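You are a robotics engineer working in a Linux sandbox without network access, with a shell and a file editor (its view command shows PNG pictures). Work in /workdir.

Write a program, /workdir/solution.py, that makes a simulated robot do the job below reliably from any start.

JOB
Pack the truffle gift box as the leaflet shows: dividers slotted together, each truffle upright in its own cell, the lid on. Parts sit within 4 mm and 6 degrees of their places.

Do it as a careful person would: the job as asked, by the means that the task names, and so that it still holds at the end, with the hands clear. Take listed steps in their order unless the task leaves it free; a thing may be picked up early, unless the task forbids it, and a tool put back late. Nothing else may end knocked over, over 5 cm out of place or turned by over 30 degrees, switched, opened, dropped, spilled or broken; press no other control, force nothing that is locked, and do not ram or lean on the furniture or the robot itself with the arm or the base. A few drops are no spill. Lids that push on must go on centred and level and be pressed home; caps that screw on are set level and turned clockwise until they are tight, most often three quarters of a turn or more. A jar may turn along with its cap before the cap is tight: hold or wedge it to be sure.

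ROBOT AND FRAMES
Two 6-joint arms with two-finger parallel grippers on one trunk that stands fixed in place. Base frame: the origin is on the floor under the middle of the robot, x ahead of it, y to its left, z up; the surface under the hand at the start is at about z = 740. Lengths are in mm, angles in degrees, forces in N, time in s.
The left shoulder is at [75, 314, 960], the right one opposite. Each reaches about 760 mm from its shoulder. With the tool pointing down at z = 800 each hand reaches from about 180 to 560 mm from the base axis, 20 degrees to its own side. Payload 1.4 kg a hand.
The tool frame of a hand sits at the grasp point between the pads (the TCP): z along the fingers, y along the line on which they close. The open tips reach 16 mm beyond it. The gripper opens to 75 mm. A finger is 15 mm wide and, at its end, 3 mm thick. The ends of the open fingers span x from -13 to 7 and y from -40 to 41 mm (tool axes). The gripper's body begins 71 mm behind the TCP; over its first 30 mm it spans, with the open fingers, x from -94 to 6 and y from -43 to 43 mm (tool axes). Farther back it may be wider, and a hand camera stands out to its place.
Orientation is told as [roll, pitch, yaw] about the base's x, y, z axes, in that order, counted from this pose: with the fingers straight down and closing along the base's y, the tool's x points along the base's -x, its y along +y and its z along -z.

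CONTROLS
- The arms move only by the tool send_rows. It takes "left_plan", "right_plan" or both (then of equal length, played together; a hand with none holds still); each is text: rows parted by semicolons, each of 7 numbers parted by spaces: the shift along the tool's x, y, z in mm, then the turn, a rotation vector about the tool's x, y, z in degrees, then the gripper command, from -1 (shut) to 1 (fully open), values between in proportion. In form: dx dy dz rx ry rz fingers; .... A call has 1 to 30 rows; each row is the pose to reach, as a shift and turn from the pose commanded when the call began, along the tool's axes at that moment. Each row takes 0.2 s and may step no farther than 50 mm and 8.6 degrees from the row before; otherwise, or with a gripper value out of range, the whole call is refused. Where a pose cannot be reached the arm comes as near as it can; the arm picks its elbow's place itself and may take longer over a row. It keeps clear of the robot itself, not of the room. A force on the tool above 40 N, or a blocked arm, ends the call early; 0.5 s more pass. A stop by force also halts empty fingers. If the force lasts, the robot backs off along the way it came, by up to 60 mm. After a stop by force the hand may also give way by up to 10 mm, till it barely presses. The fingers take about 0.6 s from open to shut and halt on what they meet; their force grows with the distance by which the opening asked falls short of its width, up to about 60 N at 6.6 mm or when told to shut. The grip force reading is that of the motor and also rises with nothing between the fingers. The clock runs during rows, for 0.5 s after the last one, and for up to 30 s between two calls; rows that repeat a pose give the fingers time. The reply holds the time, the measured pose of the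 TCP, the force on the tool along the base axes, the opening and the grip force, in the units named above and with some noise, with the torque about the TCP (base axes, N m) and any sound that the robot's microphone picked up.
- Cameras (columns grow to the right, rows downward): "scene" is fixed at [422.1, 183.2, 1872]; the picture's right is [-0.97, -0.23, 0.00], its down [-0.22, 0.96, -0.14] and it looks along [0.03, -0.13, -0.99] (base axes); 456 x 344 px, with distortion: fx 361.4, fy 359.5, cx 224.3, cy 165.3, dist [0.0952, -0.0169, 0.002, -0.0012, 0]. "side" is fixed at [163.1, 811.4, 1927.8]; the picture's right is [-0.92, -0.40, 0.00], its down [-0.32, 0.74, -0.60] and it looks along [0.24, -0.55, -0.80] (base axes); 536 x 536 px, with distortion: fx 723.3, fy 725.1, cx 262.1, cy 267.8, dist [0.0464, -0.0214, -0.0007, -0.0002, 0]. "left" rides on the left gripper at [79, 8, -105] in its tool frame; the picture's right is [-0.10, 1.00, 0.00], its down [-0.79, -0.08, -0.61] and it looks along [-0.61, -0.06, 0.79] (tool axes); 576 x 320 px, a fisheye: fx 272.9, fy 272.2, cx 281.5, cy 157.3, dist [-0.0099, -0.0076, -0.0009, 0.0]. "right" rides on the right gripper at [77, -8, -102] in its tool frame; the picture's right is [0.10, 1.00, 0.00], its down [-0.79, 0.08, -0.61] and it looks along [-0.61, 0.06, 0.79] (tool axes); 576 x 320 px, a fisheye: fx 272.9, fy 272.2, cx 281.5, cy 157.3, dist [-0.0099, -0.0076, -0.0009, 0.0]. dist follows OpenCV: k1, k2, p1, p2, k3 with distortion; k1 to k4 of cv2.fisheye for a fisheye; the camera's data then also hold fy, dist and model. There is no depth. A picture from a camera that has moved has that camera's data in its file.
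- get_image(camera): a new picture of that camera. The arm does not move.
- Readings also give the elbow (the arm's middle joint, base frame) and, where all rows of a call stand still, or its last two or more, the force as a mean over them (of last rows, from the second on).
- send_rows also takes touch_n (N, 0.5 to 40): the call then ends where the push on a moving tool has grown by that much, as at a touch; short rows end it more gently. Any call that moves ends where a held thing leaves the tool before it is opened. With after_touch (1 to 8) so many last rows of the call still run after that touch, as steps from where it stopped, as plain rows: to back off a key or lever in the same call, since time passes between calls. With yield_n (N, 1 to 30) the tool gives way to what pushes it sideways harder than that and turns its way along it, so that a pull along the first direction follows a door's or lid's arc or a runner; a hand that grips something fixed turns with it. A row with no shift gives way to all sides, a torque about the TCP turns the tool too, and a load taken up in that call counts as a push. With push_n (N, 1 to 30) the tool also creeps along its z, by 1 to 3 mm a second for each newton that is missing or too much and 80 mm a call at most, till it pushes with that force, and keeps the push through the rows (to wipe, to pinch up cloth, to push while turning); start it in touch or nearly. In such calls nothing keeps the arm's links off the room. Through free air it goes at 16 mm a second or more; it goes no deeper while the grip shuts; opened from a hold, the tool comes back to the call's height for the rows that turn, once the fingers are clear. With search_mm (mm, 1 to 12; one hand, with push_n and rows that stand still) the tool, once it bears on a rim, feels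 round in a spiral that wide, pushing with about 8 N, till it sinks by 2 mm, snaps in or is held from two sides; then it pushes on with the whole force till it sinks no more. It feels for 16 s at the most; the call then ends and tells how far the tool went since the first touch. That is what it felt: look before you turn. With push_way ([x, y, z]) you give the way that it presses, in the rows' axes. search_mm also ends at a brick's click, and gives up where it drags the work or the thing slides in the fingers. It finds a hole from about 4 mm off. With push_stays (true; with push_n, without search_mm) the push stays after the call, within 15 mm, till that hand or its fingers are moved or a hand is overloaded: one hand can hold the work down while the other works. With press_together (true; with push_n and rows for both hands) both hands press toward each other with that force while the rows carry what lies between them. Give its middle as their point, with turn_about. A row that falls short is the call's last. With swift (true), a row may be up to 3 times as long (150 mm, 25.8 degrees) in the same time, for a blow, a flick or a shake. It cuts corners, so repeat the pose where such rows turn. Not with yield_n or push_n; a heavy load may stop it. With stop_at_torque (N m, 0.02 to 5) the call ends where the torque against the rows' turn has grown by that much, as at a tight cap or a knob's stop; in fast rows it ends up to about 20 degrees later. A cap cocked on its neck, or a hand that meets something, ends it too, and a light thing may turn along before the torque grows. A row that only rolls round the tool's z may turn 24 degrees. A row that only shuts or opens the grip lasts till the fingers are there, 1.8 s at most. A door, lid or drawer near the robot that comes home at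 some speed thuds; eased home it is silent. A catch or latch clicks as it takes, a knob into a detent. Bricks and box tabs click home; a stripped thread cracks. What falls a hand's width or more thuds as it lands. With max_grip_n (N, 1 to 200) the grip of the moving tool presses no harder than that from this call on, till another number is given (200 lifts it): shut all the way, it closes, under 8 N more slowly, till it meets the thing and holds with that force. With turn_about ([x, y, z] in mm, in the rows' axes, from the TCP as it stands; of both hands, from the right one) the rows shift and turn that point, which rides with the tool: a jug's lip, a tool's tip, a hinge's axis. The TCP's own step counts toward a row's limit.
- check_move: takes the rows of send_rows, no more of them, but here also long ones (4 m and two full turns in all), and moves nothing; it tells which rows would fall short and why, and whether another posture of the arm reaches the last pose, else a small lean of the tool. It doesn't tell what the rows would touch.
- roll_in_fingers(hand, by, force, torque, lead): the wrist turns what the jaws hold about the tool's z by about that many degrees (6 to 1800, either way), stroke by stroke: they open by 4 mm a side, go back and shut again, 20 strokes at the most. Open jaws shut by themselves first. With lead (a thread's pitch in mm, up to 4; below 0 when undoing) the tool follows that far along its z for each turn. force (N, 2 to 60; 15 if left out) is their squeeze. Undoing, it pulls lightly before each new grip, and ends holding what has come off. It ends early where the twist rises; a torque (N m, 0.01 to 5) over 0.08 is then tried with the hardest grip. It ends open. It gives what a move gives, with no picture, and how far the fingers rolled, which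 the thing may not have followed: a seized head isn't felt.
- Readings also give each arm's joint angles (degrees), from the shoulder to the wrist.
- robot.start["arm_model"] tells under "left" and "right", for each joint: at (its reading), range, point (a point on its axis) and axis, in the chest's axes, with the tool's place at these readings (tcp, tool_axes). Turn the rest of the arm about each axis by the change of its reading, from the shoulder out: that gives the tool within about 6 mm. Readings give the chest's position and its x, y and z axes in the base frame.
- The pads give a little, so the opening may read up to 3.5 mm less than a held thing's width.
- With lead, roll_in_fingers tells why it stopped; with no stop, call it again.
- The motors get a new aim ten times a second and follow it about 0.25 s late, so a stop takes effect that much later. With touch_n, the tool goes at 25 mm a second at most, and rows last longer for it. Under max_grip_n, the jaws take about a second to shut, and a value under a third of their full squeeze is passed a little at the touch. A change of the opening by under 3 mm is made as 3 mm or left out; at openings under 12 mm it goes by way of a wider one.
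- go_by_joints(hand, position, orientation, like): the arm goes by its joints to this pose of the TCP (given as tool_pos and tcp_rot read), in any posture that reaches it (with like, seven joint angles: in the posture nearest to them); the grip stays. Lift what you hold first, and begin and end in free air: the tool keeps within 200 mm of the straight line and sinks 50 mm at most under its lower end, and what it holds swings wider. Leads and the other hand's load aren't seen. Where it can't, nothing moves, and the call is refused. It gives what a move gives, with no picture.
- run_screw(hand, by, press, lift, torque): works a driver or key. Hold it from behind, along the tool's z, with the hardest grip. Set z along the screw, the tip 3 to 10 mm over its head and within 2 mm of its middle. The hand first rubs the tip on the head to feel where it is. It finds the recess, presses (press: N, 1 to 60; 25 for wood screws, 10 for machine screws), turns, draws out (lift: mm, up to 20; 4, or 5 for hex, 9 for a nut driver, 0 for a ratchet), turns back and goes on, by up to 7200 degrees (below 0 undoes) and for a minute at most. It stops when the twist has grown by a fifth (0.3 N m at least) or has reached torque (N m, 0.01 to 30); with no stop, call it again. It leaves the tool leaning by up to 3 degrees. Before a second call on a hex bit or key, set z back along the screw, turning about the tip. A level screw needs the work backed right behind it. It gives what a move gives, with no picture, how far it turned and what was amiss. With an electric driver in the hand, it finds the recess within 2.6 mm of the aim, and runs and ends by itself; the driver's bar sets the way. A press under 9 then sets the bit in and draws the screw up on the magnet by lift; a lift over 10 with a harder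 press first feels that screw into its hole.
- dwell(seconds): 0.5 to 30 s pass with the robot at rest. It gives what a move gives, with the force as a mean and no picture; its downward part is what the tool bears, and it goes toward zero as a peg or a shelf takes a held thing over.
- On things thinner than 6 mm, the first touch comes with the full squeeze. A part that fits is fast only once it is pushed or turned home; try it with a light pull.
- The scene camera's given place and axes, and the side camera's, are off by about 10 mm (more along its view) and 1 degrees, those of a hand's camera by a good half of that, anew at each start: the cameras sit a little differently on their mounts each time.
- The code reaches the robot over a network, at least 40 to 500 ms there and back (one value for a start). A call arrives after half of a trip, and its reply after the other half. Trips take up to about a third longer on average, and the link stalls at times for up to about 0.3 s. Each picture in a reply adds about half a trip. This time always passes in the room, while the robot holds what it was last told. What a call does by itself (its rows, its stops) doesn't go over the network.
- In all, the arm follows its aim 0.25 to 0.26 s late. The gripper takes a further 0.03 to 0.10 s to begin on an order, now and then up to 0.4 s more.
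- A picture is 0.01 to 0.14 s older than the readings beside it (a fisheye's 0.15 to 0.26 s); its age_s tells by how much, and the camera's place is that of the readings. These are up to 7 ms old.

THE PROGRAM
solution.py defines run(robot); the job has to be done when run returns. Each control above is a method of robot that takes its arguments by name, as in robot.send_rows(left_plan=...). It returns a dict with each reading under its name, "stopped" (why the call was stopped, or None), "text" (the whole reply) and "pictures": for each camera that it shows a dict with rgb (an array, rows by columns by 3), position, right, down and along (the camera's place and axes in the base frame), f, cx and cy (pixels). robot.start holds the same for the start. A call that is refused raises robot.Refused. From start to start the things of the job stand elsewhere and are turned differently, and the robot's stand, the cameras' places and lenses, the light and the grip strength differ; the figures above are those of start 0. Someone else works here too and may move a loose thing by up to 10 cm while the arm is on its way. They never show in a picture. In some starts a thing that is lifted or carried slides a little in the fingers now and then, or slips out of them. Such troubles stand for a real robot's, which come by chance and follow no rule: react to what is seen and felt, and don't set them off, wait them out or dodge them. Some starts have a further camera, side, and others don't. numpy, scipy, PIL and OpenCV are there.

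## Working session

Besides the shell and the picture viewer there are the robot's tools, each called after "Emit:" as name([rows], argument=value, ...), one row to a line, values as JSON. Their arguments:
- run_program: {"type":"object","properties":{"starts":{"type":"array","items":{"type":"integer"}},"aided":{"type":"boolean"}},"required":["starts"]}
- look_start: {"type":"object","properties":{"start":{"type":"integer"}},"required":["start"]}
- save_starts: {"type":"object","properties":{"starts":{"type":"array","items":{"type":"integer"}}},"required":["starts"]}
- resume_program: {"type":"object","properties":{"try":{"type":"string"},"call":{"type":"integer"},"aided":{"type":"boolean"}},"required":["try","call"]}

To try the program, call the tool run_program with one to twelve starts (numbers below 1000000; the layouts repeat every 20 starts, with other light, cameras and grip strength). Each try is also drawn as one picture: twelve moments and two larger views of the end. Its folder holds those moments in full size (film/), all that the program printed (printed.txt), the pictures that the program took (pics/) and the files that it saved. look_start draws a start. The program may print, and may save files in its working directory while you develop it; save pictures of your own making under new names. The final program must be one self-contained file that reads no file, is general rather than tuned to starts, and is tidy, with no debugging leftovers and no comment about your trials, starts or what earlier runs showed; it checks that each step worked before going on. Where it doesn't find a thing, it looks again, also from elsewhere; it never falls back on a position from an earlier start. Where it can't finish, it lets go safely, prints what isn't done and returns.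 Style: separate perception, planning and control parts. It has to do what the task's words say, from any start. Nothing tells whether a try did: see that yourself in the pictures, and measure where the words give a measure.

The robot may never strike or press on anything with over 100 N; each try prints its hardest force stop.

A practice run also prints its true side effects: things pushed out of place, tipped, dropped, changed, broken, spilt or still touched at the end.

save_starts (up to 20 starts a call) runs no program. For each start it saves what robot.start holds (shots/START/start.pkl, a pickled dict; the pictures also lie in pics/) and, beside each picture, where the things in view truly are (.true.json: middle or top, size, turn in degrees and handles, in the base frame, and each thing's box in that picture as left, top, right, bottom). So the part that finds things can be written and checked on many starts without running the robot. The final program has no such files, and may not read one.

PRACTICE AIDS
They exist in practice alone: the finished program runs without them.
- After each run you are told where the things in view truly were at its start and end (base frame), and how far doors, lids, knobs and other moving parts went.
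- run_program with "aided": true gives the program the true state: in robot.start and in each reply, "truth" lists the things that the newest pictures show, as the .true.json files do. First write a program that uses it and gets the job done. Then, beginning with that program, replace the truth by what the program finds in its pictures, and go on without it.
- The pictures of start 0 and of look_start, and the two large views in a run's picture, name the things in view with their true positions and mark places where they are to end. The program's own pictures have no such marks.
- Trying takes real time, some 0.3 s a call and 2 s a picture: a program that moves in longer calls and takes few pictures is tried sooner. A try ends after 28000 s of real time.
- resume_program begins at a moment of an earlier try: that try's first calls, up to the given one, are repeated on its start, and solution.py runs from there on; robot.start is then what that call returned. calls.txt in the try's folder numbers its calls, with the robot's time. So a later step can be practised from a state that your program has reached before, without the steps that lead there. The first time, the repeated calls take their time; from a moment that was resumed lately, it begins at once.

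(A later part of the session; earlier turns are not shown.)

```bash
cd /workdir; cat dev/dbg.py dev/e8.py dev/mk.sh dev/ed.py dev/lib.py dev/sum.py; ls runs/024_start2 | head -30
```

```text
import pickle, time
np.set_printoptions(precision=2, suppress=True, linewidth=200)
NOTES = open('notes.txt', 'w'); LOG = []; T0 = time.time(); STATE = {'n': 0, 'truth': None, 'pic': None}


def note(tag, *args, fit=None):
    print('%4d %4.0f %s' % (STATE['n'], time.time() - T0, tag), *['%.2f' % a if isinstance(a, float) else a for a in args], flush=True, file=NOTES)
    if fit is not None and fit.sights:
        im = cv2.resize(fit.sights[0][0].rgb[..., ::-1], None, fx=2, fy=2, interpolation=cv2.INTER_CUBIC)
        for (view, _, _), (at, _), shown, good in zip(fit.sights, fit._outlines(fit.x), fit.shown, fit.matched):
            if view.rgb is not fit.sights[0][0].rgb: continue
            for u, g in zip(at[shown], good[shown]):
                x, y = np.rint(u * 2 + .5).astype(int); im[y:y + 2, x:x + 2] = (0, 255, 0) if g else (0, 0, 255)
        STATE['k'] = STATE.get('k', 0) + 1
        cv2.imwrite('fit_%03d_%03d_%s.jpg' % (STATE['n'], STATE['k'], tag), im[::-1, ::-1], [1, 93, cv2.IMWRITE_JPEG_SAMPLING_FACTOR, cv2.IMWRITE_JPEG_SAMPLING_FACTOR_444])


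class Spy:
    def __init__(s, robot): s.robot = robot; s.start = robot.start; s.Refused = robot.Refused; s.last = robot.start

    def __getattr__(s, name):
        def call(**kw):
            STATE['n'] += 1
            r = getattr(s.robot, name)(**kw)
            if r.get('truth'): STATE['truth'] = r['truth']
            if name == 'get_image':
                LOG.append(dict(n=STATE['n'], cam=kw['camera'], pic=r['pictures'][kw['camera']], truth=r.get('truth'),
                                read={k: v for k, v in s.last.items() if k not in ('pictures', 'truth', 'text')},
                                state={k: copy.deepcopy(f()) for k, f in WATCH.items()}))
            else: s.last = r
            return r
        return call


WATCH = {}; MOVES = []


_look = Eye.look
def look(self, site, spreads=(NEAR, FAR), covers=(), **kw):
    names = {id(v): k for k, v in globals().items() if isinstance(v, Shape)}; load = self.arm.load
    info = dict(shape=names[id(site.shape)], pose=site.pose, things=[(t.kind, names[id(t.shape)], t.place) for t in site.things],
                held=[(names[id(load.shape)], load.held)] if load else [], covers=[(names[id(s)], T) for s, T in covers], spreads=spreads)
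    view = _look(self, site, spreads, covers, **kw)
    info['result'] = view.pose if view else None; LOG[-1]['look'] = info
    return view
Eye.look = look


def watch(eyes):
    for h, e in eyes.items():
        WATCH[h] = lambda e=e: dict(mount=e.mount, pose=e.arm.pose, offsets=e.arm.offsets, drift=e.arm.drift, lean=e.arm.lean)


def checkpoint(job):
    save(job, '%02d' % len(job.steps)); note('step', job.steps[0][0])


def run(robot):
    try: main(Spy(robot))
    except Trouble as e: print('TROUBLE', e)
    finally: pickle.dump(LOG, open('log.pkl', 'wb'))


def save(job, name):
    """checkpoint for resume_program"""
    robot = job.robot
    class P(pickle.Pickler):
        def persistent_id(s, o):
            if o is robot: return 'robot'
            if isinstance(o, Shape): return next(k for k, v in globals().items() if v is o)
            if isinstance(o, (type, type(save))) and globals().get(o.__name__) is o: return o.__name__
            if isinstance(o, dict) and 'pictures' in o: return 'reply'
    steps, job.steps = job.steps, len(job.steps)
    P(open('cp_%s.pkl' % name, 'wb')).dump((STATE['n'], job)); job.steps = steps; note('checkpoint', name, 'call', STATE['n'])
    open('cp_%s.key' % name, 'w').write(repr(robot.last['left_tool_pos'] + robot.last['right_tool_pos']))


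def restore(robot, path=None):
    import glob
    if path is None:
        here = np.array(list(robot.start['left_tool_pos']) + list(robot.start['right_tool_pos']))
        keys = sorted(glob.glob('/workdir/runs/*/cp_*.key'), reverse=True)
        path = min(keys, key=lambda k: round(np.abs(np.array(eval(open(k).read())) - here).max(), 2))[:-3] + 'pkl'
    print('resumed', path)
    class U(pickle.Unpickler):
        def persistent_load(s, k): return robot if k == 'robot' else robot.start if k == 'reply' else globals()[k]
    STATE['n'], job = U(open(path, 'rb')).load(); watch({a.hand: a.eye for a in job.arms})
    job.steps = job.plan()[-job.steps:]
    return job


def truth(name, near=None):
    ts = [t for t in STATE['truth'] or [] if name in t['name']]
    if near is not None: ts = sorted(ts, key=lambda t: np.hypot(*(near[:2, 3] - t['centre'][:2])))[:1]
    return [(*[int(v) for v in t['centre']], int(t['yaw']), t['tilt']) for t in ts]


def report(site):
    print('site', site.pose[:3, 3], round(heading(site.pose), 1), [(t.kind[:5], *np.round((site.pose @ t.place)[:2, 3]).astype(int).tolist()) for t in site.things])


def main(robot):
    if robot.start['t'] > 1:
        job = restore(robot)
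    else:
        job = Packer(robot); watch({a.hand: a.eye for a in job.arms})
    job.work()
    job.withdraw()
    if job.steps: print('Not done from', job.steps[0][0], len(job.steps))
cd /workdir; cat src/*.py dev/dbg.py dev/$1.py > solution.py; python -c "import ast;ast.parse(open('solution.py').read())"

def sub(f,a,b):
    f='/workdir/'+f; s=open(f).read(); assert s.count(a)==1,(f,a,s.count(a)); open(f,'w').write(s.replace(a,b))
def cut(f,a,b,new):
    f='/workdir/'+f; s=open(f).read(); i=s.index(a); j=s.index(b,i) if b else len(s); open(f,'w').write(s[:i]+new+s[j:])
import glob,pickle,json,sys
_src=''.join(open(f).read() for f in sorted(glob.glob('/workdir/src/*.py')))
open('/tmp/_all.py','w').write(_src)
exec(compile(_src,'/tmp/_all.py','exec'))
np.set_printoptions(precision=2,suppress=True,linewidth=170)
def load(s): return pickle.load(open(f'/workdir/shots/{s}/start.pkl','rb'))
def from_rpy(a): return Rotation.from_euler('xyz',a,degrees=True).as_matrix()@FINGERS_DOWN
def read_pose(d,h): return pose(d[h+'_tool_pos'],from_rpy(d[h+'_tcp_rot']))
def draw(view,pts,sc=2,cols=None,crop=None):
    im=cv2.resize(view.rgb[...,::-1],None,fx=sc,fy=sc,interpolation=cv2.INTER_CUBIC)
    if not isinstance(pts,list): pts=[pts]
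    for k,P in enumerate(pts):
        c=(cols or [(0,255,0),(255,0,255),(255,255,0),(0,0,255),(255,0,0)])[k%5]
        for u in view.pixels(P):
            x,y=np.rint((u+.5)*sc-.5).astype(int)
            if 0<=x<im.shape[1] and 0<=y<im.shape[0]: im[y:y+1+(sc>2),x:x+1+(sc>2)]=c
    if view.fisheye: im=im[::-1,::-1].copy()
    if crop: im=im[int(crop[1]*sc):int(crop[3]*sc),int(crop[0]*sc):int(crop[2]*sc)]
    return im
def sheet(ims,cols,out='/tmp/a.png'):
    H=max(i.shape[0] for i in ims);W=max(i.shape[1] for i in ims)
    ims=[cv2.copyMakeBorder(i,0,H-i.shape[0],0,W-i.shape[1],0) for i in ims]
    while len(ims)%cols: ims.append(ims[0]*0)
    cv2.imwrite(out,np.vstack([np.hstack(ims[i:i+cols]) for i in range(0,len(ims),cols)]))
class ShapeFit(Fit):
    """place(x)-> list of Edges in camera frames; for identification only"""
    def __init__(s,views,place,spread):
        Fit.__init__(s,[(v,e,None) for v,e in zip(views,place(np.zeros(len(spread))))],spread);s.place=place;s.views=views
    def _outlines(s,x,stride=1): return [v.outline(e.points,e.tangents) for v,e in zip(s.views,s.place(x))]
    def _jacobian(s,at,normals):
        return np.stack([((np.vstack([v.pixels(e.points) for v,e in zip(s.views,s.place(s.x+0.01*d))])-at)*normals).sum(1)/0.01 for d in np.eye(len(s.x))],1)
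NOM={'left':pose([79,7.8,-105],rot([-28.37,-31.35,91.73])),'right':pose([79,-7.8,-104.2],rot([-30.53,-27.72,81.08]))}
def note(*a,**k): pass
KIND={'gift box':BOX,'long divider':LONG_DIVIDER,'short divider':SHORT_DIVIDER}
def true_things(log):
    """all things ever listed, by rounded position (for static scenes)"""
    out={}
    for e in log:
        for t in e['truth'] or []:
            out[(t['name'],tuple(t['centre']))]=t
    return list(out.values())
def true_part(t):
    n=t['name'];sh=KIND.get(n) or (TRUFFLE if 'truffle' in n else LID if 'lid' in n else None)
    return sh and (sh,flat_pose(*t['centre'][:2],t['foot_top_z'][0],t['yaw']))
def logged_view(e):
    v=View(e['pic']);st=e['state'][e['cam']]
    for hull in hand_hulls(e['read'][e['cam']+'_gripper_width']): v.hide(apply(inverse(st['mount']),hull),3)
    v.pose=st['pose']@st['mount'];return v
def show_fit(fit,sc=1.5):
    ims={}
    for (view,_,_),(at,_),shown,good in zip(fit.sights,fit._outlines(fit.x),fit.shown,fit.matched):
        im=ims.setdefault(id(view.rgb),cv2.resize(view.rgb[...,::-1],None,fx=sc,fy=sc,interpolation=cv2.INTER_CUBIC))
        for u,g in zip(at[shown],good[shown]):
            x,y=np.rint((u+.5)*sc-.5).astype(int);im[y:y+2,x:x+2]=(0,255,0) if g else (0,0,255)
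    return [i[::-1,::-1] for i in ims.values()]
def restore(path,robot=None):
    class U(pickle.Unpickler):
        def persistent_load(s,k): return robot if k=='robot' else {} if k=='reply' else globals()[k]
    return U(open(path,'rb')).load()[1]
def site_of(L):
    s=Site(L['shape'],globals()[L['shape']],L['pose']); s.things=[Thing(k,globals()[n],T) for k,n,T in L['things']]; return s
class StubArm:
    def __init__(s,e): s.hand=e['cam']; s.pose=e['state'][s.hand]['pose']; s.opening=e['read'][s.hand+'_gripper_width']; s.load=None
    def correct(s,c): s.pose=displaced(s.pose,c)
def stub_eye(e):
    eye=Eye.__new__(Eye); eye.arm=StubArm(e); eye.mount=e['state'][e['cam']]['mount']; eye.picture=lambda:View(e['pic'])
    for sh,T in held_of(e.get('look',{'held':[]})): eye.arm.load=Thing('x',sh,None); eye.arm.load.held=T
    return eye
def held_of(L): return [(globals()[n],T) for n,T in L['held']]
MAT=TRAY
import sys,re,glob,numpy as np
for r in sorted(sum((glob.glob(f'/workdir/runs/{a}*') for a in sys.argv[1:]),[])):
    L=[l.split() for l in open(r+'/notes.txt')]
    def sup(name):
        v=[float(l[l.index(name)+1]) for l in L if l[2]=='locate' and name in l]
        return '%s %.2f/%.2f'%(name,min(v),np.median(v)) if v else ''
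    pl=[np.array(re.search(r'\[(.*?)\]',' '.join(l)).group(1).split(),float) for l in L if l[2]=='placed']
    F=[np.linalg.norm(np.array(re.findall(r'\[(.*?)\]',' '.join(l))[2].split(),float)) for l in L if l[2]=='move']
    fit=[float(l[5 if l[4]=='divider' else 4]) for l in L if l[2]=='fit' and l[3]!='truffle']
    print(r.split('/')[-1],'calls',L[-1][0],'sec',L[-1][1],sup('box'),sup('tray'),sup('lid'),'fitmin',sorted(fit)[:3],'levels',sum(l[2]=='level' for l in L),'lidlooks',sum(l[2]=='lid' for l in L),'Fmax %.0f'%max(F))
    if pl: print('   placed',' '.join('%.1f,%.1f'%tuple(p) for p in pl))
    for l in L:
        if l[2]=='TROUBLE': print('   ',' '.join(l))
calls.txt
cp_01.key
cp_01.pkl
cp_02.key
cp_02.pkl
cp_03.key
cp_03.pkl
cp_04.key
cp_04.pkl
cp_05.key
cp_05.pkl
cp_06.key
cp_06.pkl
cp_07.key
cp_07.pkl
cp_08.key
cp_08.pkl
cp_09.key
cp_09.pkl
cp_10.key
cp_10.pkl
cp_11.key
cp_11.pkl
cp_12.key
cp_12.pkl
cp_13.key
cp_13.pkl
cp_14.key
cp_14.pkl
cp_15.key
```

```bash
cd /workdir; ls runs/024_start2 | grep -v -e cp_ -e fit_; ls runs/024_start2/film; awk '$1>=395' runs/024_start2/notes.txt | cut -c1-220
```

```text
calls.txt
film
film.png
log.pkl
notes.txt
pics
printed.txt
solution.py
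00_0s.png
01_22s.png
02_61s.png
03_90s.png
04_116s.png
05_166s.png
06_210s.png
07_293s.png
08_365s.png
09_456s.png
10_616s.png
11_671s.png
 395  859 move left [361.96  -4.2  775.68] [-1.95  1.86 -0.59 -0.08  0.11  0.14] [-2.9  2.1  0.9] 27.20 None
 396  862 move left [363.56  -4.61 775.85] [-0.35  1.46 -0.39 -0.07 -0.19  0.34] [-3.2  3.1  1.3] 32.30 None
 397  865 move left [363.56  -4.7  817.67] [-0.35  1.36 -3.59  0.11 -0.08  0.31] [ 0.3 -0.3 -2.6] 32.30 None
 398  866 locate left box 0.82 [-0.33  0.29 -0.13 -0.71  0.28  0.01]
 398  866 fit raspberry 1.00 [-0.85  0.71  0.    0.  ]
 398  866 placed [-0.85  0.71] 1.65 [(407, 20, 759, -90, 0)] [(365, 1, 760, -109, 0)]
 398  866 checkpoint 03 call 398
 398  866 step push the left tray back
 399  869 move left [294.86 355.82 780.76] [-1.04  1.81  3.02  0.2  -0.33  0.41] [0.9 0.4 1.4] 75.10 None
 400  874 move left [424.7  347.54 758.33] [-26.22  -0.47   0.26   0.03   5.42  -0.31] [-9.4  1.4  4.8] 75.10 None
 401  876 move left [455.9  329.58 869.44] [-1.66 -2.05 -0.55 -0.28 -0.21 -0.25] [0.8 1.4 1. ] 75.10 None
 402  877 locate left left tray 1.00 [ 8.66  2.68  1.49 -0.42 -0.12 -0.16]
 402  877 pushed [590.92 343.88 740.  ] -0.69 [583.45 345.26 740.  ] -1.00
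 402  877 checkpoint 02 call 402
 402  877 step push the right tray back
 402  877 checkpoint 01 call 402
 402  877 step put the lid on
 403  879 move left [281.31 309.04 869.88] [ 1.33 -0.96 -0.13 -0.07 -0.02  0.38] [ 3.4  0.6 -0.4] 75.10 None
 404  882 move right [ 547.57 -299.91  850.37] [-0.59  0.15  0.36 -0.    0.02  0.47] [-5.6 -0.8 -1. ] 75.10 None
 405  883 locate right lid 0.99 [-26.95  18.36   0.32   4.93   0.68  -0.39]
 406  885 move right [ 641.35 -273.53  816.29] [-2.28 -0.31 -2.03  0.41  0.36 -0.07] [ 8.8  0.1 -0.5] 47.30 None
 407  886 locate right lid 0.90 [ 0.59  0.78 -0.24 -1.78  0.06  0.31]
 408  887 move right [ 640.94 -272.63  801.29] [-1.9  -0.01 -2.01  0.14  0.25  0.19] [ 7.4  0.1 -1. ] 47.30 None
 409  888 move right [ 642.85 -272.73  786.59] [ 0.   -0.11  3.29  0.06 -0.05 -0.15] [-7. -1.  1.] 47.30 None
 410  889 move right [ 642.95 -272.23  784.88] [ 0.1   0.39  1.59  0.06  0.05 -0.05] [-5.2  0.   1.1] 47.30 None
 411  890 move right [ 643.36 -272.93  783.69] [ 0.5  -0.31  0.39  0.06 -0.05 -0.15] [-8.6 -2.4  0.7] 47.30 None
 412  891 locate right lid 0.91 [-0.07 -0.53 -0.06  0.91 -0.   -0.14]
 412  891 knob [-0.34  0.05  1.74 -0.25 -0.05 -0.07] 154.00
 413  894 move right [ 643.85 -273.13  783.28] [ 0.75 -0.36 -0.21 -0.05 -0.13 -0.02] [-0.6  0.7  1. ] 22.40 None
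 414  897 move right [ 643.35 -272.83  855.09] [ 0.25 -0.06  1.59 -0.04 -0.33 -0.02] [-1.8 -0.3 -0.2] 0.30 stopped in row 6 (right hand): the held thing left the tool; the commanded pose is now the measured one
 414  897 TROUBLE put the lid on the right arm was stopped: stopped in row 6 (right hand): the held thing left the tool; the commanded pose is now the measured one
 415  900 move right [ 281.21 -309.43  867.49] [ 1.22  0.56 -2.49 -0.24 -0.1  -0.08] [ 2.8  1.  -1. ] 0.30 None
 416  901 TROUBLE put the lid on the lid isn't in the fingers
 417  902 move right [ 281.21 -309.33  867.39] [ 0.61  0.38 -1.35 -0.12 -0.05 -0.04] [0.  0.1 0.6] 16.30 None
 419  909 move left [343.32  65.66 849.98] [-1.83 -0.93 -0.04  0.44  0.25  0.25] [-1.9  2.2  0.6] 75.10 None
 420  910 locate left box 0.89 [ 0.24  0.26 -0.14  1.89 -0.05  0.09]
 421  913 move left [280.16 311.2  868.41] [ 0.14  1.21 -1.58  0.04 -0.14 -0.11] [-2.7  0.3 -0.8] 75.10 None
 422  915 move right [ 544.4  -302.41  853.16] [-0.95 -1.63  3.15  0.08  0.01  0.11] [-4.9 -0.3  0. ] 74.80 None
 423  916 locate right lid 0.96 [ 26.89 -18.82   0.34   1.45  -0.02  -0.35]
 424  918 move right [ 639.83 -274.14  819.86] [-1.45  0.02  1.53  0.3  -0.19  0.42] [-8.  -0.5 -0.5] 48.30 None
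 425  919 locate right lid 0.91 [ 1.02  0.91 -0.2  -0.41  0.01  0.27]
 426  920 move right [ 639.55 -273.23  803.52] [-0.84 -0.11  0.23  0.03  0.37  0.19] [ 3.   0.  -0.4] 48.30 None
 427  921 move right [ 640.55 -272.93  782.71] [ 0.16  0.19 -0.57 -0.06  0.26  0.05] [ 8.2  0.3 -0.2] 48.30 None
 428  922 locate right lid 0.90 [-0.62 -0.3  -0.23  2.    0.14  0.07]
 428  922 knob [ 0.37  1.18  0.25  0.37 -0.06  0.14] 154.00
 429  925 move right [ 640.76 -273.23  783.52] [ 0.28 -0.21  0.51 -0.01 -0.17 -0.27] [6.7 0.7 3. ] 22.40 None
 430  927 move right [ 639.46 -272.33  850.8 ] [-1.02  0.69 -2.19 -0.03  0.23 -0.17] [-4.5 -0.9 -1.7] 22.40 None
 431  930 move left [395.36 201.23 863.92] [-1.94  0.59 -1.08 -0.03  0.1   0.36] [ 1.1 -0.7  0.1] 75.10 None
 432  931 locate left box 0.86 [-0.88 -0.83  0.03  1.61 -0.21 -0.07]
 433  936 move right [402.25  19.83 830.83] [0.03 3.26 0.28 0.08 0.44 0.15] [-1.  -0.5  0.5] 22.40 None
 434  937 locate left box 0.82 [ 0.56 -0.47 -0.32 -0.01  0.02 -0.02]
 434  937 in_hand 0.88 [-1.13  6.73  2.8   1.1  -0.18  0.5 ] [0.62 0.18 0.35 0.16 0.13 0.1 ]
 434  937 lid [   1.13   -6.73   57.8    -0.28   -1.73 -179.49] [(407, 20, 759, -90, 0)] []
 435  939 move right [408.39  21.03 816.33] [-0.02  0.13  0.23  0.33  0.21  0.04] [-1.1  0.   1.2] 22.40 None
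 436  941 move right [408.7   20.83 816.38] [ 0.28 -0.07  0.33 -0.1  -0.31 -0.19] [-2.3 -2.9 -0.3] 22.40 None
 437  942 move right [409.81  20.43 815.57] [ 1.38 -0.47 -0.47 -0.19 -0.21 -0.33] [-2.4 -2.6 -1.2] 22.40 None
 438  943 move right [409.1   20.63 815.47] [ 0.68 -0.27 -0.57 -0.19 -0.21 -0.23] [0.2 0.1 0.1] 22.40 None
 439  945 locate left box 0.83 [ 0.22  0.62  0.3  -0.03  0.01  0.01]
 439  945 in_hand 0.75 [-0.77  0.01 -0.03  0.1  -0.01 -0.39] [0.56 0.21 0.36 0.18 0.13 0.11]
 439  945 lid [  1.13   0.79  42.38  -0.27  -0.18 179.38] [(407, 20, 759, -90, 0)] []
 440  946 move right [408.39  20.83 814.09] [ 0.04 -0.86 -2.01  0.   -0.02 -0.33] [ 0.9  0.6 -1.5] 22.40 None
 441  948 move right [408.98  22.03 816.29] [ 0.64  0.34  0.19  0.   -0.12 -0.13] [-2.5 -2.7 -1.7] 22.40 None
 442  949 move right [409.19  21.73 816.49] [ 0.84  0.04  0.39  0.   -0.12 -0.23] [ 0.3  0.6 -1.4] 22.40 None
 443  951 move right [408.17  21.43 815.58] [-0.16 -0.26 -0.51 -0.18 -0.02 -0.02] [ 2.7  2.8 -1.6] 22.40 None
 444  952 locate left box 0.86 [ 0.1   0.17  0.04 -0.02  0.01  0.01]
 444  952 in_hand 0.72 [-0.48 -0.29 -0.18  0.07 -0.02 -0.19] [0.58 0.21 0.37 0.18 0.13 0.11]
 444  952 lid [  0.85   0.14  42.32  -0.26   0.08 179.79] [(407, 20, 759, -90, 0)] []
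 445  954 move right [407.37  20.53 814.49] [-0.63 -1.66 -1.79 -0.08  0.25 -0.06] [ 2.8  4.2 -2. ] 22.40 None
 446  955 move right [407.36  22.23 815.6 ] [-0.63  0.04 -0.69  0.02  0.06  0.08] [ 1.2 -0.2 -2.3] 22.40 None
 447  956 move right [408.07  21.53 815.9 ] [ 0.07 -0.66 -0.39  0.02  0.06 -0.02] [ 2.1  1.3 -2.8] 22.40 None
 448  958 move right [408.06  22.43 816.4 ] [0.07 0.24 0.11 0.02 0.06 0.08] [-0.5 -0.5 -3. ] 22.40 None
 449  959 locate left box 0.85 [-0.16 -0.21 -0.04 -0.02  0.    0.01]
 449  959 in_hand 0.75 [-0.56 -0.28 -0.31 -0.12  0.03  0.02] [0.56 0.2  0.35 0.18 0.14 0.1 ]
 449  959 lid [   0.31    0.33   42.8     0.02    0.1  -179.89] [(407, 20, 759, -90, 0)] []
 450  964 move right [407.76  23.03 803.61] [-0.26  0.72  4.06  0.19 -0.06  0.03] [-1.1  0.   2.3] 22.40 None
 451  965 locate left box 0.90 [-0.11 -0.17 -0.08 -0.02  0.    0.  ]
 451  965 in_hand 0.80 [ 0.25 -0.52  1.29  0.25 -0.12 -0.  ] [0.53 0.2  0.36 0.18 0.14 0.1 ]
 451  965 lid [  -0.64    0.58   31.29   -0.47   -0.15 -179.91] [(407, 20, 759, -90, 0)] []
 452  971 move right [408.47  22.03 801.17] [ 0.44 -0.28 11.66 -0.15 -0.38 -0.05] [-4.1 -3.2 17.5] 22.40 None
 453  974 move right [408.66  22.53 803.69] [ 0.64  0.22  3.16  0.03 -0.37  0.04] [-3.2 -4.6  0.4] 22.40 None
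 454  976 move right [408.15  23.33 803.58] [ 0.14  1.02  3.06 -0.06 -0.38  0.3 ] [-1.  -0.6  0.8] 47.60 None
 455  977 move right [408.44  23.53 870.69] [ 0.44  1.22  0.16 -0.06 -0.38  0.4 ] [ 0.4 -0.1 -1.9] 47.60 None
 456  978 locate left box 0.85 [-0.01  0.06 -0.07 -0.01  0.    0.01]
 456  979 in_hand 0.90 [ 0.54 -0.37  0.8   0.08 -0.13  0.22] [0.5  0.19 0.35 0.15 0.12 0.1 ]
 456  979 lid [  -0.54    0.37   30.8    -0.2    -0.13 -179.78] [(408, 21, 759, -90, 0)] []
 457  981 move left [281.95 309.01 868.63] [ 1.94 -0.98 -1.39 -0.54  0.09 -0.32] [ 2.5 -0.2 -0.6] 75.10 None
 458  983 move right [ 281.56 -310.86  869.82] [ 1.55 -0.85 -0.19  0.02 -0.18 -0.09] [ 4.6 -0.7  0.3] 47.60 None
```

```bash
cd /workdir; awk '$1>=418 && $1<=460' runs/024_start1/notes.txt | cut -c1-220; grep -h -e pulled -e pushed runs/024*/notes.txt | cut -c1-200
```

```text
 418  900 move left [445.09 440.81 775.83] [ 0.31 -0.65 -0.44 -0.14  0.02 -0.27] [-0.8 -0.1 -0.2] 27.40 None
 419  902 move left [444.41 439.69 833.21] [-0.39 -1.75 -3.04 -0.17  0.11 -0.37] [-0.2  0.4 -2.3] 27.40 None
 420  906 move left [435.71  37.53 822.7 ] [-4.93 -1.75  1.14 -0.66  0.12 -0.69] [-3.9  3.9  0.7] 27.40 None
 421  908 locate left box 0.79 [ 2.27 -0.43  0.03  0.77 -0.07 -0.19]
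 421  908 in_hand 0.97 [-0.11 -0.13  0.99  0.    0.   -0.  ] [0.8  0.17 0.62 0.01 0.01 0.01]
 422  910 move left [440.43  40.96 798.05] [-2.75 -0.81  1.45 -0.22 -0.07 -0.08] [0.3 0.1 1. ] 27.40 None
 423  911 move left [442.65  41.2  796.5 ] [-0.55 -0.61 -0.05 -0.12  0.13  0.05] [-5.   3.   0.5] 27.40 None
 424  912 locate left box 0.76 [ 0.54  0.01  0.2  -0.02 -0.18  0.02]
 424  913 offset [-0.43 -1.24 24.13 -0.28  0.15 -0.11] [(404, 12, 759, -89, 0)] [(444, 33, 786, -111, 1)]
 425  914 move left [443.64  42.31 796.6 ] [ 0.54 -0.18  0.03  0.07 -0.05 -0.03] [-0.9 -0.3  0.9] 27.40 None
 426  916 move left [442.44  42.8  777.65] [-0.66  0.32  1.13  0.17  0.15 -0.01] [-0.8 -0.6  1.7] 27.40 None
 427  919 move left [443.55  43.65 777.06] [ 0.44  1.12  0.53 -0.03  0.15  0.14] [-4.6  2.5  1. ] 32.40 None
 428  922 move left [442.95  43.53 818.74] [-0.16  1.02 -2.77  0.07  0.25  0.07] [-0.3 -1.4 -2.2] 32.40 None
 429  923 locate left box 0.77 [-0.82 -0.35  0.03 -0.7  -0.05 -0.01]
 429  923 fit raspberry 0.85 [-1.41  1.28  0.   -0.  ]
 429  923 placed [-1.41  1.28] 2.04 [(404, 12, 759, -89, 0)] [(444, 36, 760, -110, 0)]
 429  923 checkpoint 03 call 429
 429  923 step push the left tray back
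 430  926 move left [269.95 368.7  780.18] [1.28 0.84 2.35 0.6  0.05 0.23] [-0.2  0.7  2.3] 74.90 None
 431  927 move left [269.15 368.71 764.28] [-179.14    9.01    6.35    0.15   -0.39   -2.34] [ 0.  -0.4  2.1] 74.90 None
 432  927 move left [269.15 368.6  764.28] [ -32.76   28.03 -105.98   -0.31   -0.76  -12.33] [-1.2 -0.2  2.3] 74.90 None
 432  927 TROUBLE push the left tray back the left arm doesn't get there
 433  929 move left [281.41 309.13 869.45] [ 1.41 -0.89 -0.61 -0.7  -0.54 -0.68] [-2.4  0.4  0.3] 74.90 None
 435  940 move left [342.77  72.62 850.75] [-1.26  2.23  0.84  0.    0.39  0.33] [-2.4  2.2  0.4] 74.90 None
 436  942 locate left box 0.85 [-2.9   1.03 -0.38  1.72  0.07  0.52]
 437  945 move left [254.67 370.92 776.3 ] [-0.4   2.13 -1.44  0.04  0.14  0.25] [0.1 1.  2.6] 74.90 None
 438  945 move left [254.49 370.3  772.4 ] [-193.54   10.31   14.55   -0.44   -0.36   -2.42] [-0.2  0.   1.8] 74.90 None
 439  946 move left [207.44 376.12 775.65] [-78.89  34.2  -94.59  -1.11  -1.   -13.66] [ 3.5 -0.4 -1.2] 74.90 None
 439  946 TROUBLE push the left tray back the left arm doesn't get there
 440  948 move left [278.96 306.21 870.6 ] [-1.09 -3.69  0.59 -0.7  -0.34 -0.58] [-3.3 -0.3 -0.2] 74.90 None
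 442  956 move left [344.2   66.64 848.12] [ 0.86 -1.15 -1.83  0.33  0.18  0.22] [ 0.6 -0.7  0.5] 74.90 None
 443  957 locate left box 0.86 [-0.17  0.69 -0.06 -0.38 -0.   -0.02]
 444  960 move left [274.13 372.65 779.19] [ 0.11 -0.82  1.45  0.21  0.28 -0.01] [-0.1  0.4  1.7] 74.90 None
 445  965 move left [412.32 358.56 761.28] [-36.84   0.21   5.05  -0.04   8.03  -0.78] [-11.7  -0.2   8.3] 74.90 None
 446  967 move left [444.67 340.95 868.4 ] [-0.66  1.88 -1.58 -0.28 -0.06 -0.32] [-0.1  0.5 -1.5] 74.90 None
 447  968 locate left left tray 1.00 [ 6.52 -5.61  0.73 -2.11 -0.27  0.3 ]
 447  968 pushed [576.   345.69 740.  ] -1.81 [581.93 356.06 740.  ] -0.82
 447  968 checkpoint 02 call 447
 447  968 step push the right tray back
 447  968 checkpoint 01 call 447
 447  968 step put the lid on
 448  970 move left [281.72 310.13 870.68] [ 1.74  0.08  0.66 -0.28 -0.26  0.4 ] [ 3.7 -0.4 -0.6] 74.90 None
 449  973 move right [ 564.54 -260.96  848.94] [-2.91  3.78 -1.02  0.3  -0.4   0.21] [ 1.2 -0.8  0.7] 74.90 None
 450  974 locate right lid 0.91 [ 9.02 -4.73  0.12  1.74  0.7  -0.24]
 451  976 move right [ 639.29 -264.3   819.51] [-0.07  3.83  1.21  0.48 -0.05  0.59] [-2.4  0.   0.7] 50.00 None
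 452  978 locate right lid 0.98 [-34.25 -17.91  -1.48  -0.35  -0.03   0.21]
 453  979 move right [ 656.8  -302.32  802.43] [-0.24  0.09 -0.86  0.05 -0.04 -0.35] [-8.7  0.1  0.7] 47.20 None
 454  980 move right [ 655.88 -301.73  782.59] [-1.14  0.69 -0.76 -0.01  0.56 -0.2 ] [2.7 0.4 0.4] 47.20 None
 455  981 move right [ 656.29 -301.92  781.58] [-0.74  0.49 -1.76  0.16  0.45 -0.11] [ 5.5 -0.6  0.7] 47.20 None
 456  982 move right [ 656.49 -302.03  780.76] [-0.54  0.39 -2.56 -0.03  0.26  0.1 ] [ 7.7 -0.7 -1.9] 47.20 None
 457  983 move right [ 658.41 -302.52  783.52] [ 1.36 -0.11  0.24 -0.04 -0.14  0.1 ] [-3.1 -0.8 -0.2] 47.20 None
 458  984 locate right lid 0.92 [ 1.99 -1.85  0.27 -1.03 -0.08  0.1 ]
 458  984 knob [-2.    0.64 -0.99 -0.01  0.11 -0.15] 154.00
 459  987 move right [ 657.   -301.92  782.12] [-0.72  0.54 -1.28  0.07 -0.07  0.1 ] [-0.8  0.1 -0.2] 22.70 None
 460  990 move right [ 648.59 -301.72  848.06] [-2.81  0.71 -3.76  0.08  0.33  0.2 ] [ 3.  -0.9 -1.4] 22.70 None
  59  111 pulled [469.63 337.02 740.  ] -2.26 [(544, 345, 759, -92, 0), (584, 344, 759, -92, 0)]
 408  882 pushed [593.33 335.21 740.  ] -0.97 [581.04 336.23 740.  ] -0.68
  59  111 pulled [459.78 360.42 740.  ] -1.96 [(535, 346, 759, -92, 1), (575, 345, 759, -92, 0)]
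  94  186 pulled [441.76 358.74 740.  ] -2.90 [(381, 11, 756, -89, 0), (556, 343, 759, -92, 0)]
 447  968 pushed [576.   345.69 740.  ] -1.81 [581.93 356.06 740.  ] -0.82
  59  110 pulled [467.66 347.12 740.  ] -1.94 [(542, 346, 759, -91, 0), (582, 345, 759, -91, 0)]
 402  877 pushed [590.92 343.88 740.  ] -0.69 [583.45 345.26 740.  ] -1.00
  59  107 pulled [469.2  352.99 740.  ] 0.15 [(545, 347, 759, -90, 0), (585, 347, 759, -90, 0)]
  91  175 pulled [452.8 350.6 740. ] -0.82 [(388, 10, 756, -88, 0), (568, 344, 759, -90, 0)]
 392  855 pushed [583.36 351.15 740.  ] -0.57 [581.59 352.59 740.  ] -0.61
```

```bash
cd /workdir; grep -h -e survey runs/024*/notes.txt | cut -c1-420; for s in 0 1 2 3; do grep -m3 "locate left box" runs/024_start$s/notes.txt; done; tail -5 runs/024_start2/printed.txt | cut -c1-600
```

```text
  50   84 survey [('lon', 654, 337), ('lon', 695, 332), ('car', 466, 366), ('car', 465, 250), ('car', 465, 308), ('car', 467, 424), ('coc', 525, 308), ('ras', 585, 307), ('coc', 526, 365), ('ras', 586, 365), ('ras', 585, 249), ('ras', 587, 423), ('coc', 527, 423), ('coc', 525, 250)]
 116  237 survey [('sho', 526, -281), ('sho', 492, -282), ('sho', 457, -282)]
  50   84 survey [('lon', 658, 352), ('lon', 693, 356), ('car', 467, 385), ('car', 468, 444), ('car', 466, 328), ('car', 466, 270), ('ras', 587, 384), ('ras', 586, 326), ('coc', 526, 270), ('coc', 526, 327), ('coc', 527, 385), ('ras', 586, 269), ('ras', 588, 441), ('coc', 528, 443)]
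 127  257 survey [('sho', 517, -272), ('sho', 483, -272), ('sho', 448, -271), ('coc', 655, -280)]
  50   83 survey [('lon', 661, 342), ('lon', 697, 345), ('car', 468, 318), ('car', 466, 260), ('car', 469, 434), ('car', 469, 376), ('ras', 588, 316), ('ras', 589, 373), ('ras', 590, 432), ('coc', 528, 317), ('ras', 587, 258), ('coc', 529, 375), ('coc', 527, 259), ('coc', 530, 433)]
 115  242 survey [('sho', 521, -276), ('sho', 486, -276), ('sho', 451, -275), ('coc', 660, -275)]
  50   81 survey [('lon', 654, 349), ('lon', 694, 353), ('car', 467, 382), ('car', 467, 440), ('car', 466, 324), ('ras', 587, 381), ('car', 465, 266), ('ras', 586, 323), ('ras', 585, 265), ('ras', 588, 439), ('coc', 525, 265), ('coc', 526, 323), ('coc', 527, 382), ('coc', 528, 440)]
 121  243 survey [('sho', 516, -275), ('sho', 482, -275), ('sho', 447, -276), ('coc', 657, -280)]
  19   29 locate left box 0.82 [20.17  2.93 -1.49 -4.4   1.73  3.88]
  21   32 locate left box 0.89 [-5.39  0.83  0.6  -3.71 -0.91 -0.1 ]
  23   34 locate left box 0.92 [-0.43 -0.15  0.05  0.4  -0.05 -0.01]
  19   28 locate left box 0.77 [-16.58  -2.88  -1.91   3.98  -0.43  -3.05]
  21   31 locate left box 0.86 [2.94 0.42 0.04 0.97 0.28 0.37]
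  23   33 locate left box 0.92 [ 1.81 -0.03  0.2  -0.12  0.06  0.1 ]
  19   27 locate left box 0.86 [-18.64  14.45   1.42  -0.24   0.05   1.28]
  21   30 locate left box 0.84 [-1.12  3.35  0.3   0.26 -0.24  0.12]
  23   33 locate left box 0.92 [ 0.25  0.35  0.02 -0.01 -0.03  0.03]
  19   28 locate left box 0.83 [-16.9  -14.71  -2.35   1.92   0.13  -1.44]
  21   31 locate left box 0.84 [3.16 1.3  0.03 0.39 0.43 0.09]
  23   33 locate left box 0.90 [ 1.47 -0.04  0.11 -0.07  0.07  0.08]
Trouble (put the lid on): the right arm was stopped: stopped in row 6 (right hand): the held thing left the tool; the commanded pose is now the measured one
Trouble (put the lid on): the lid isn't in the fingers
```

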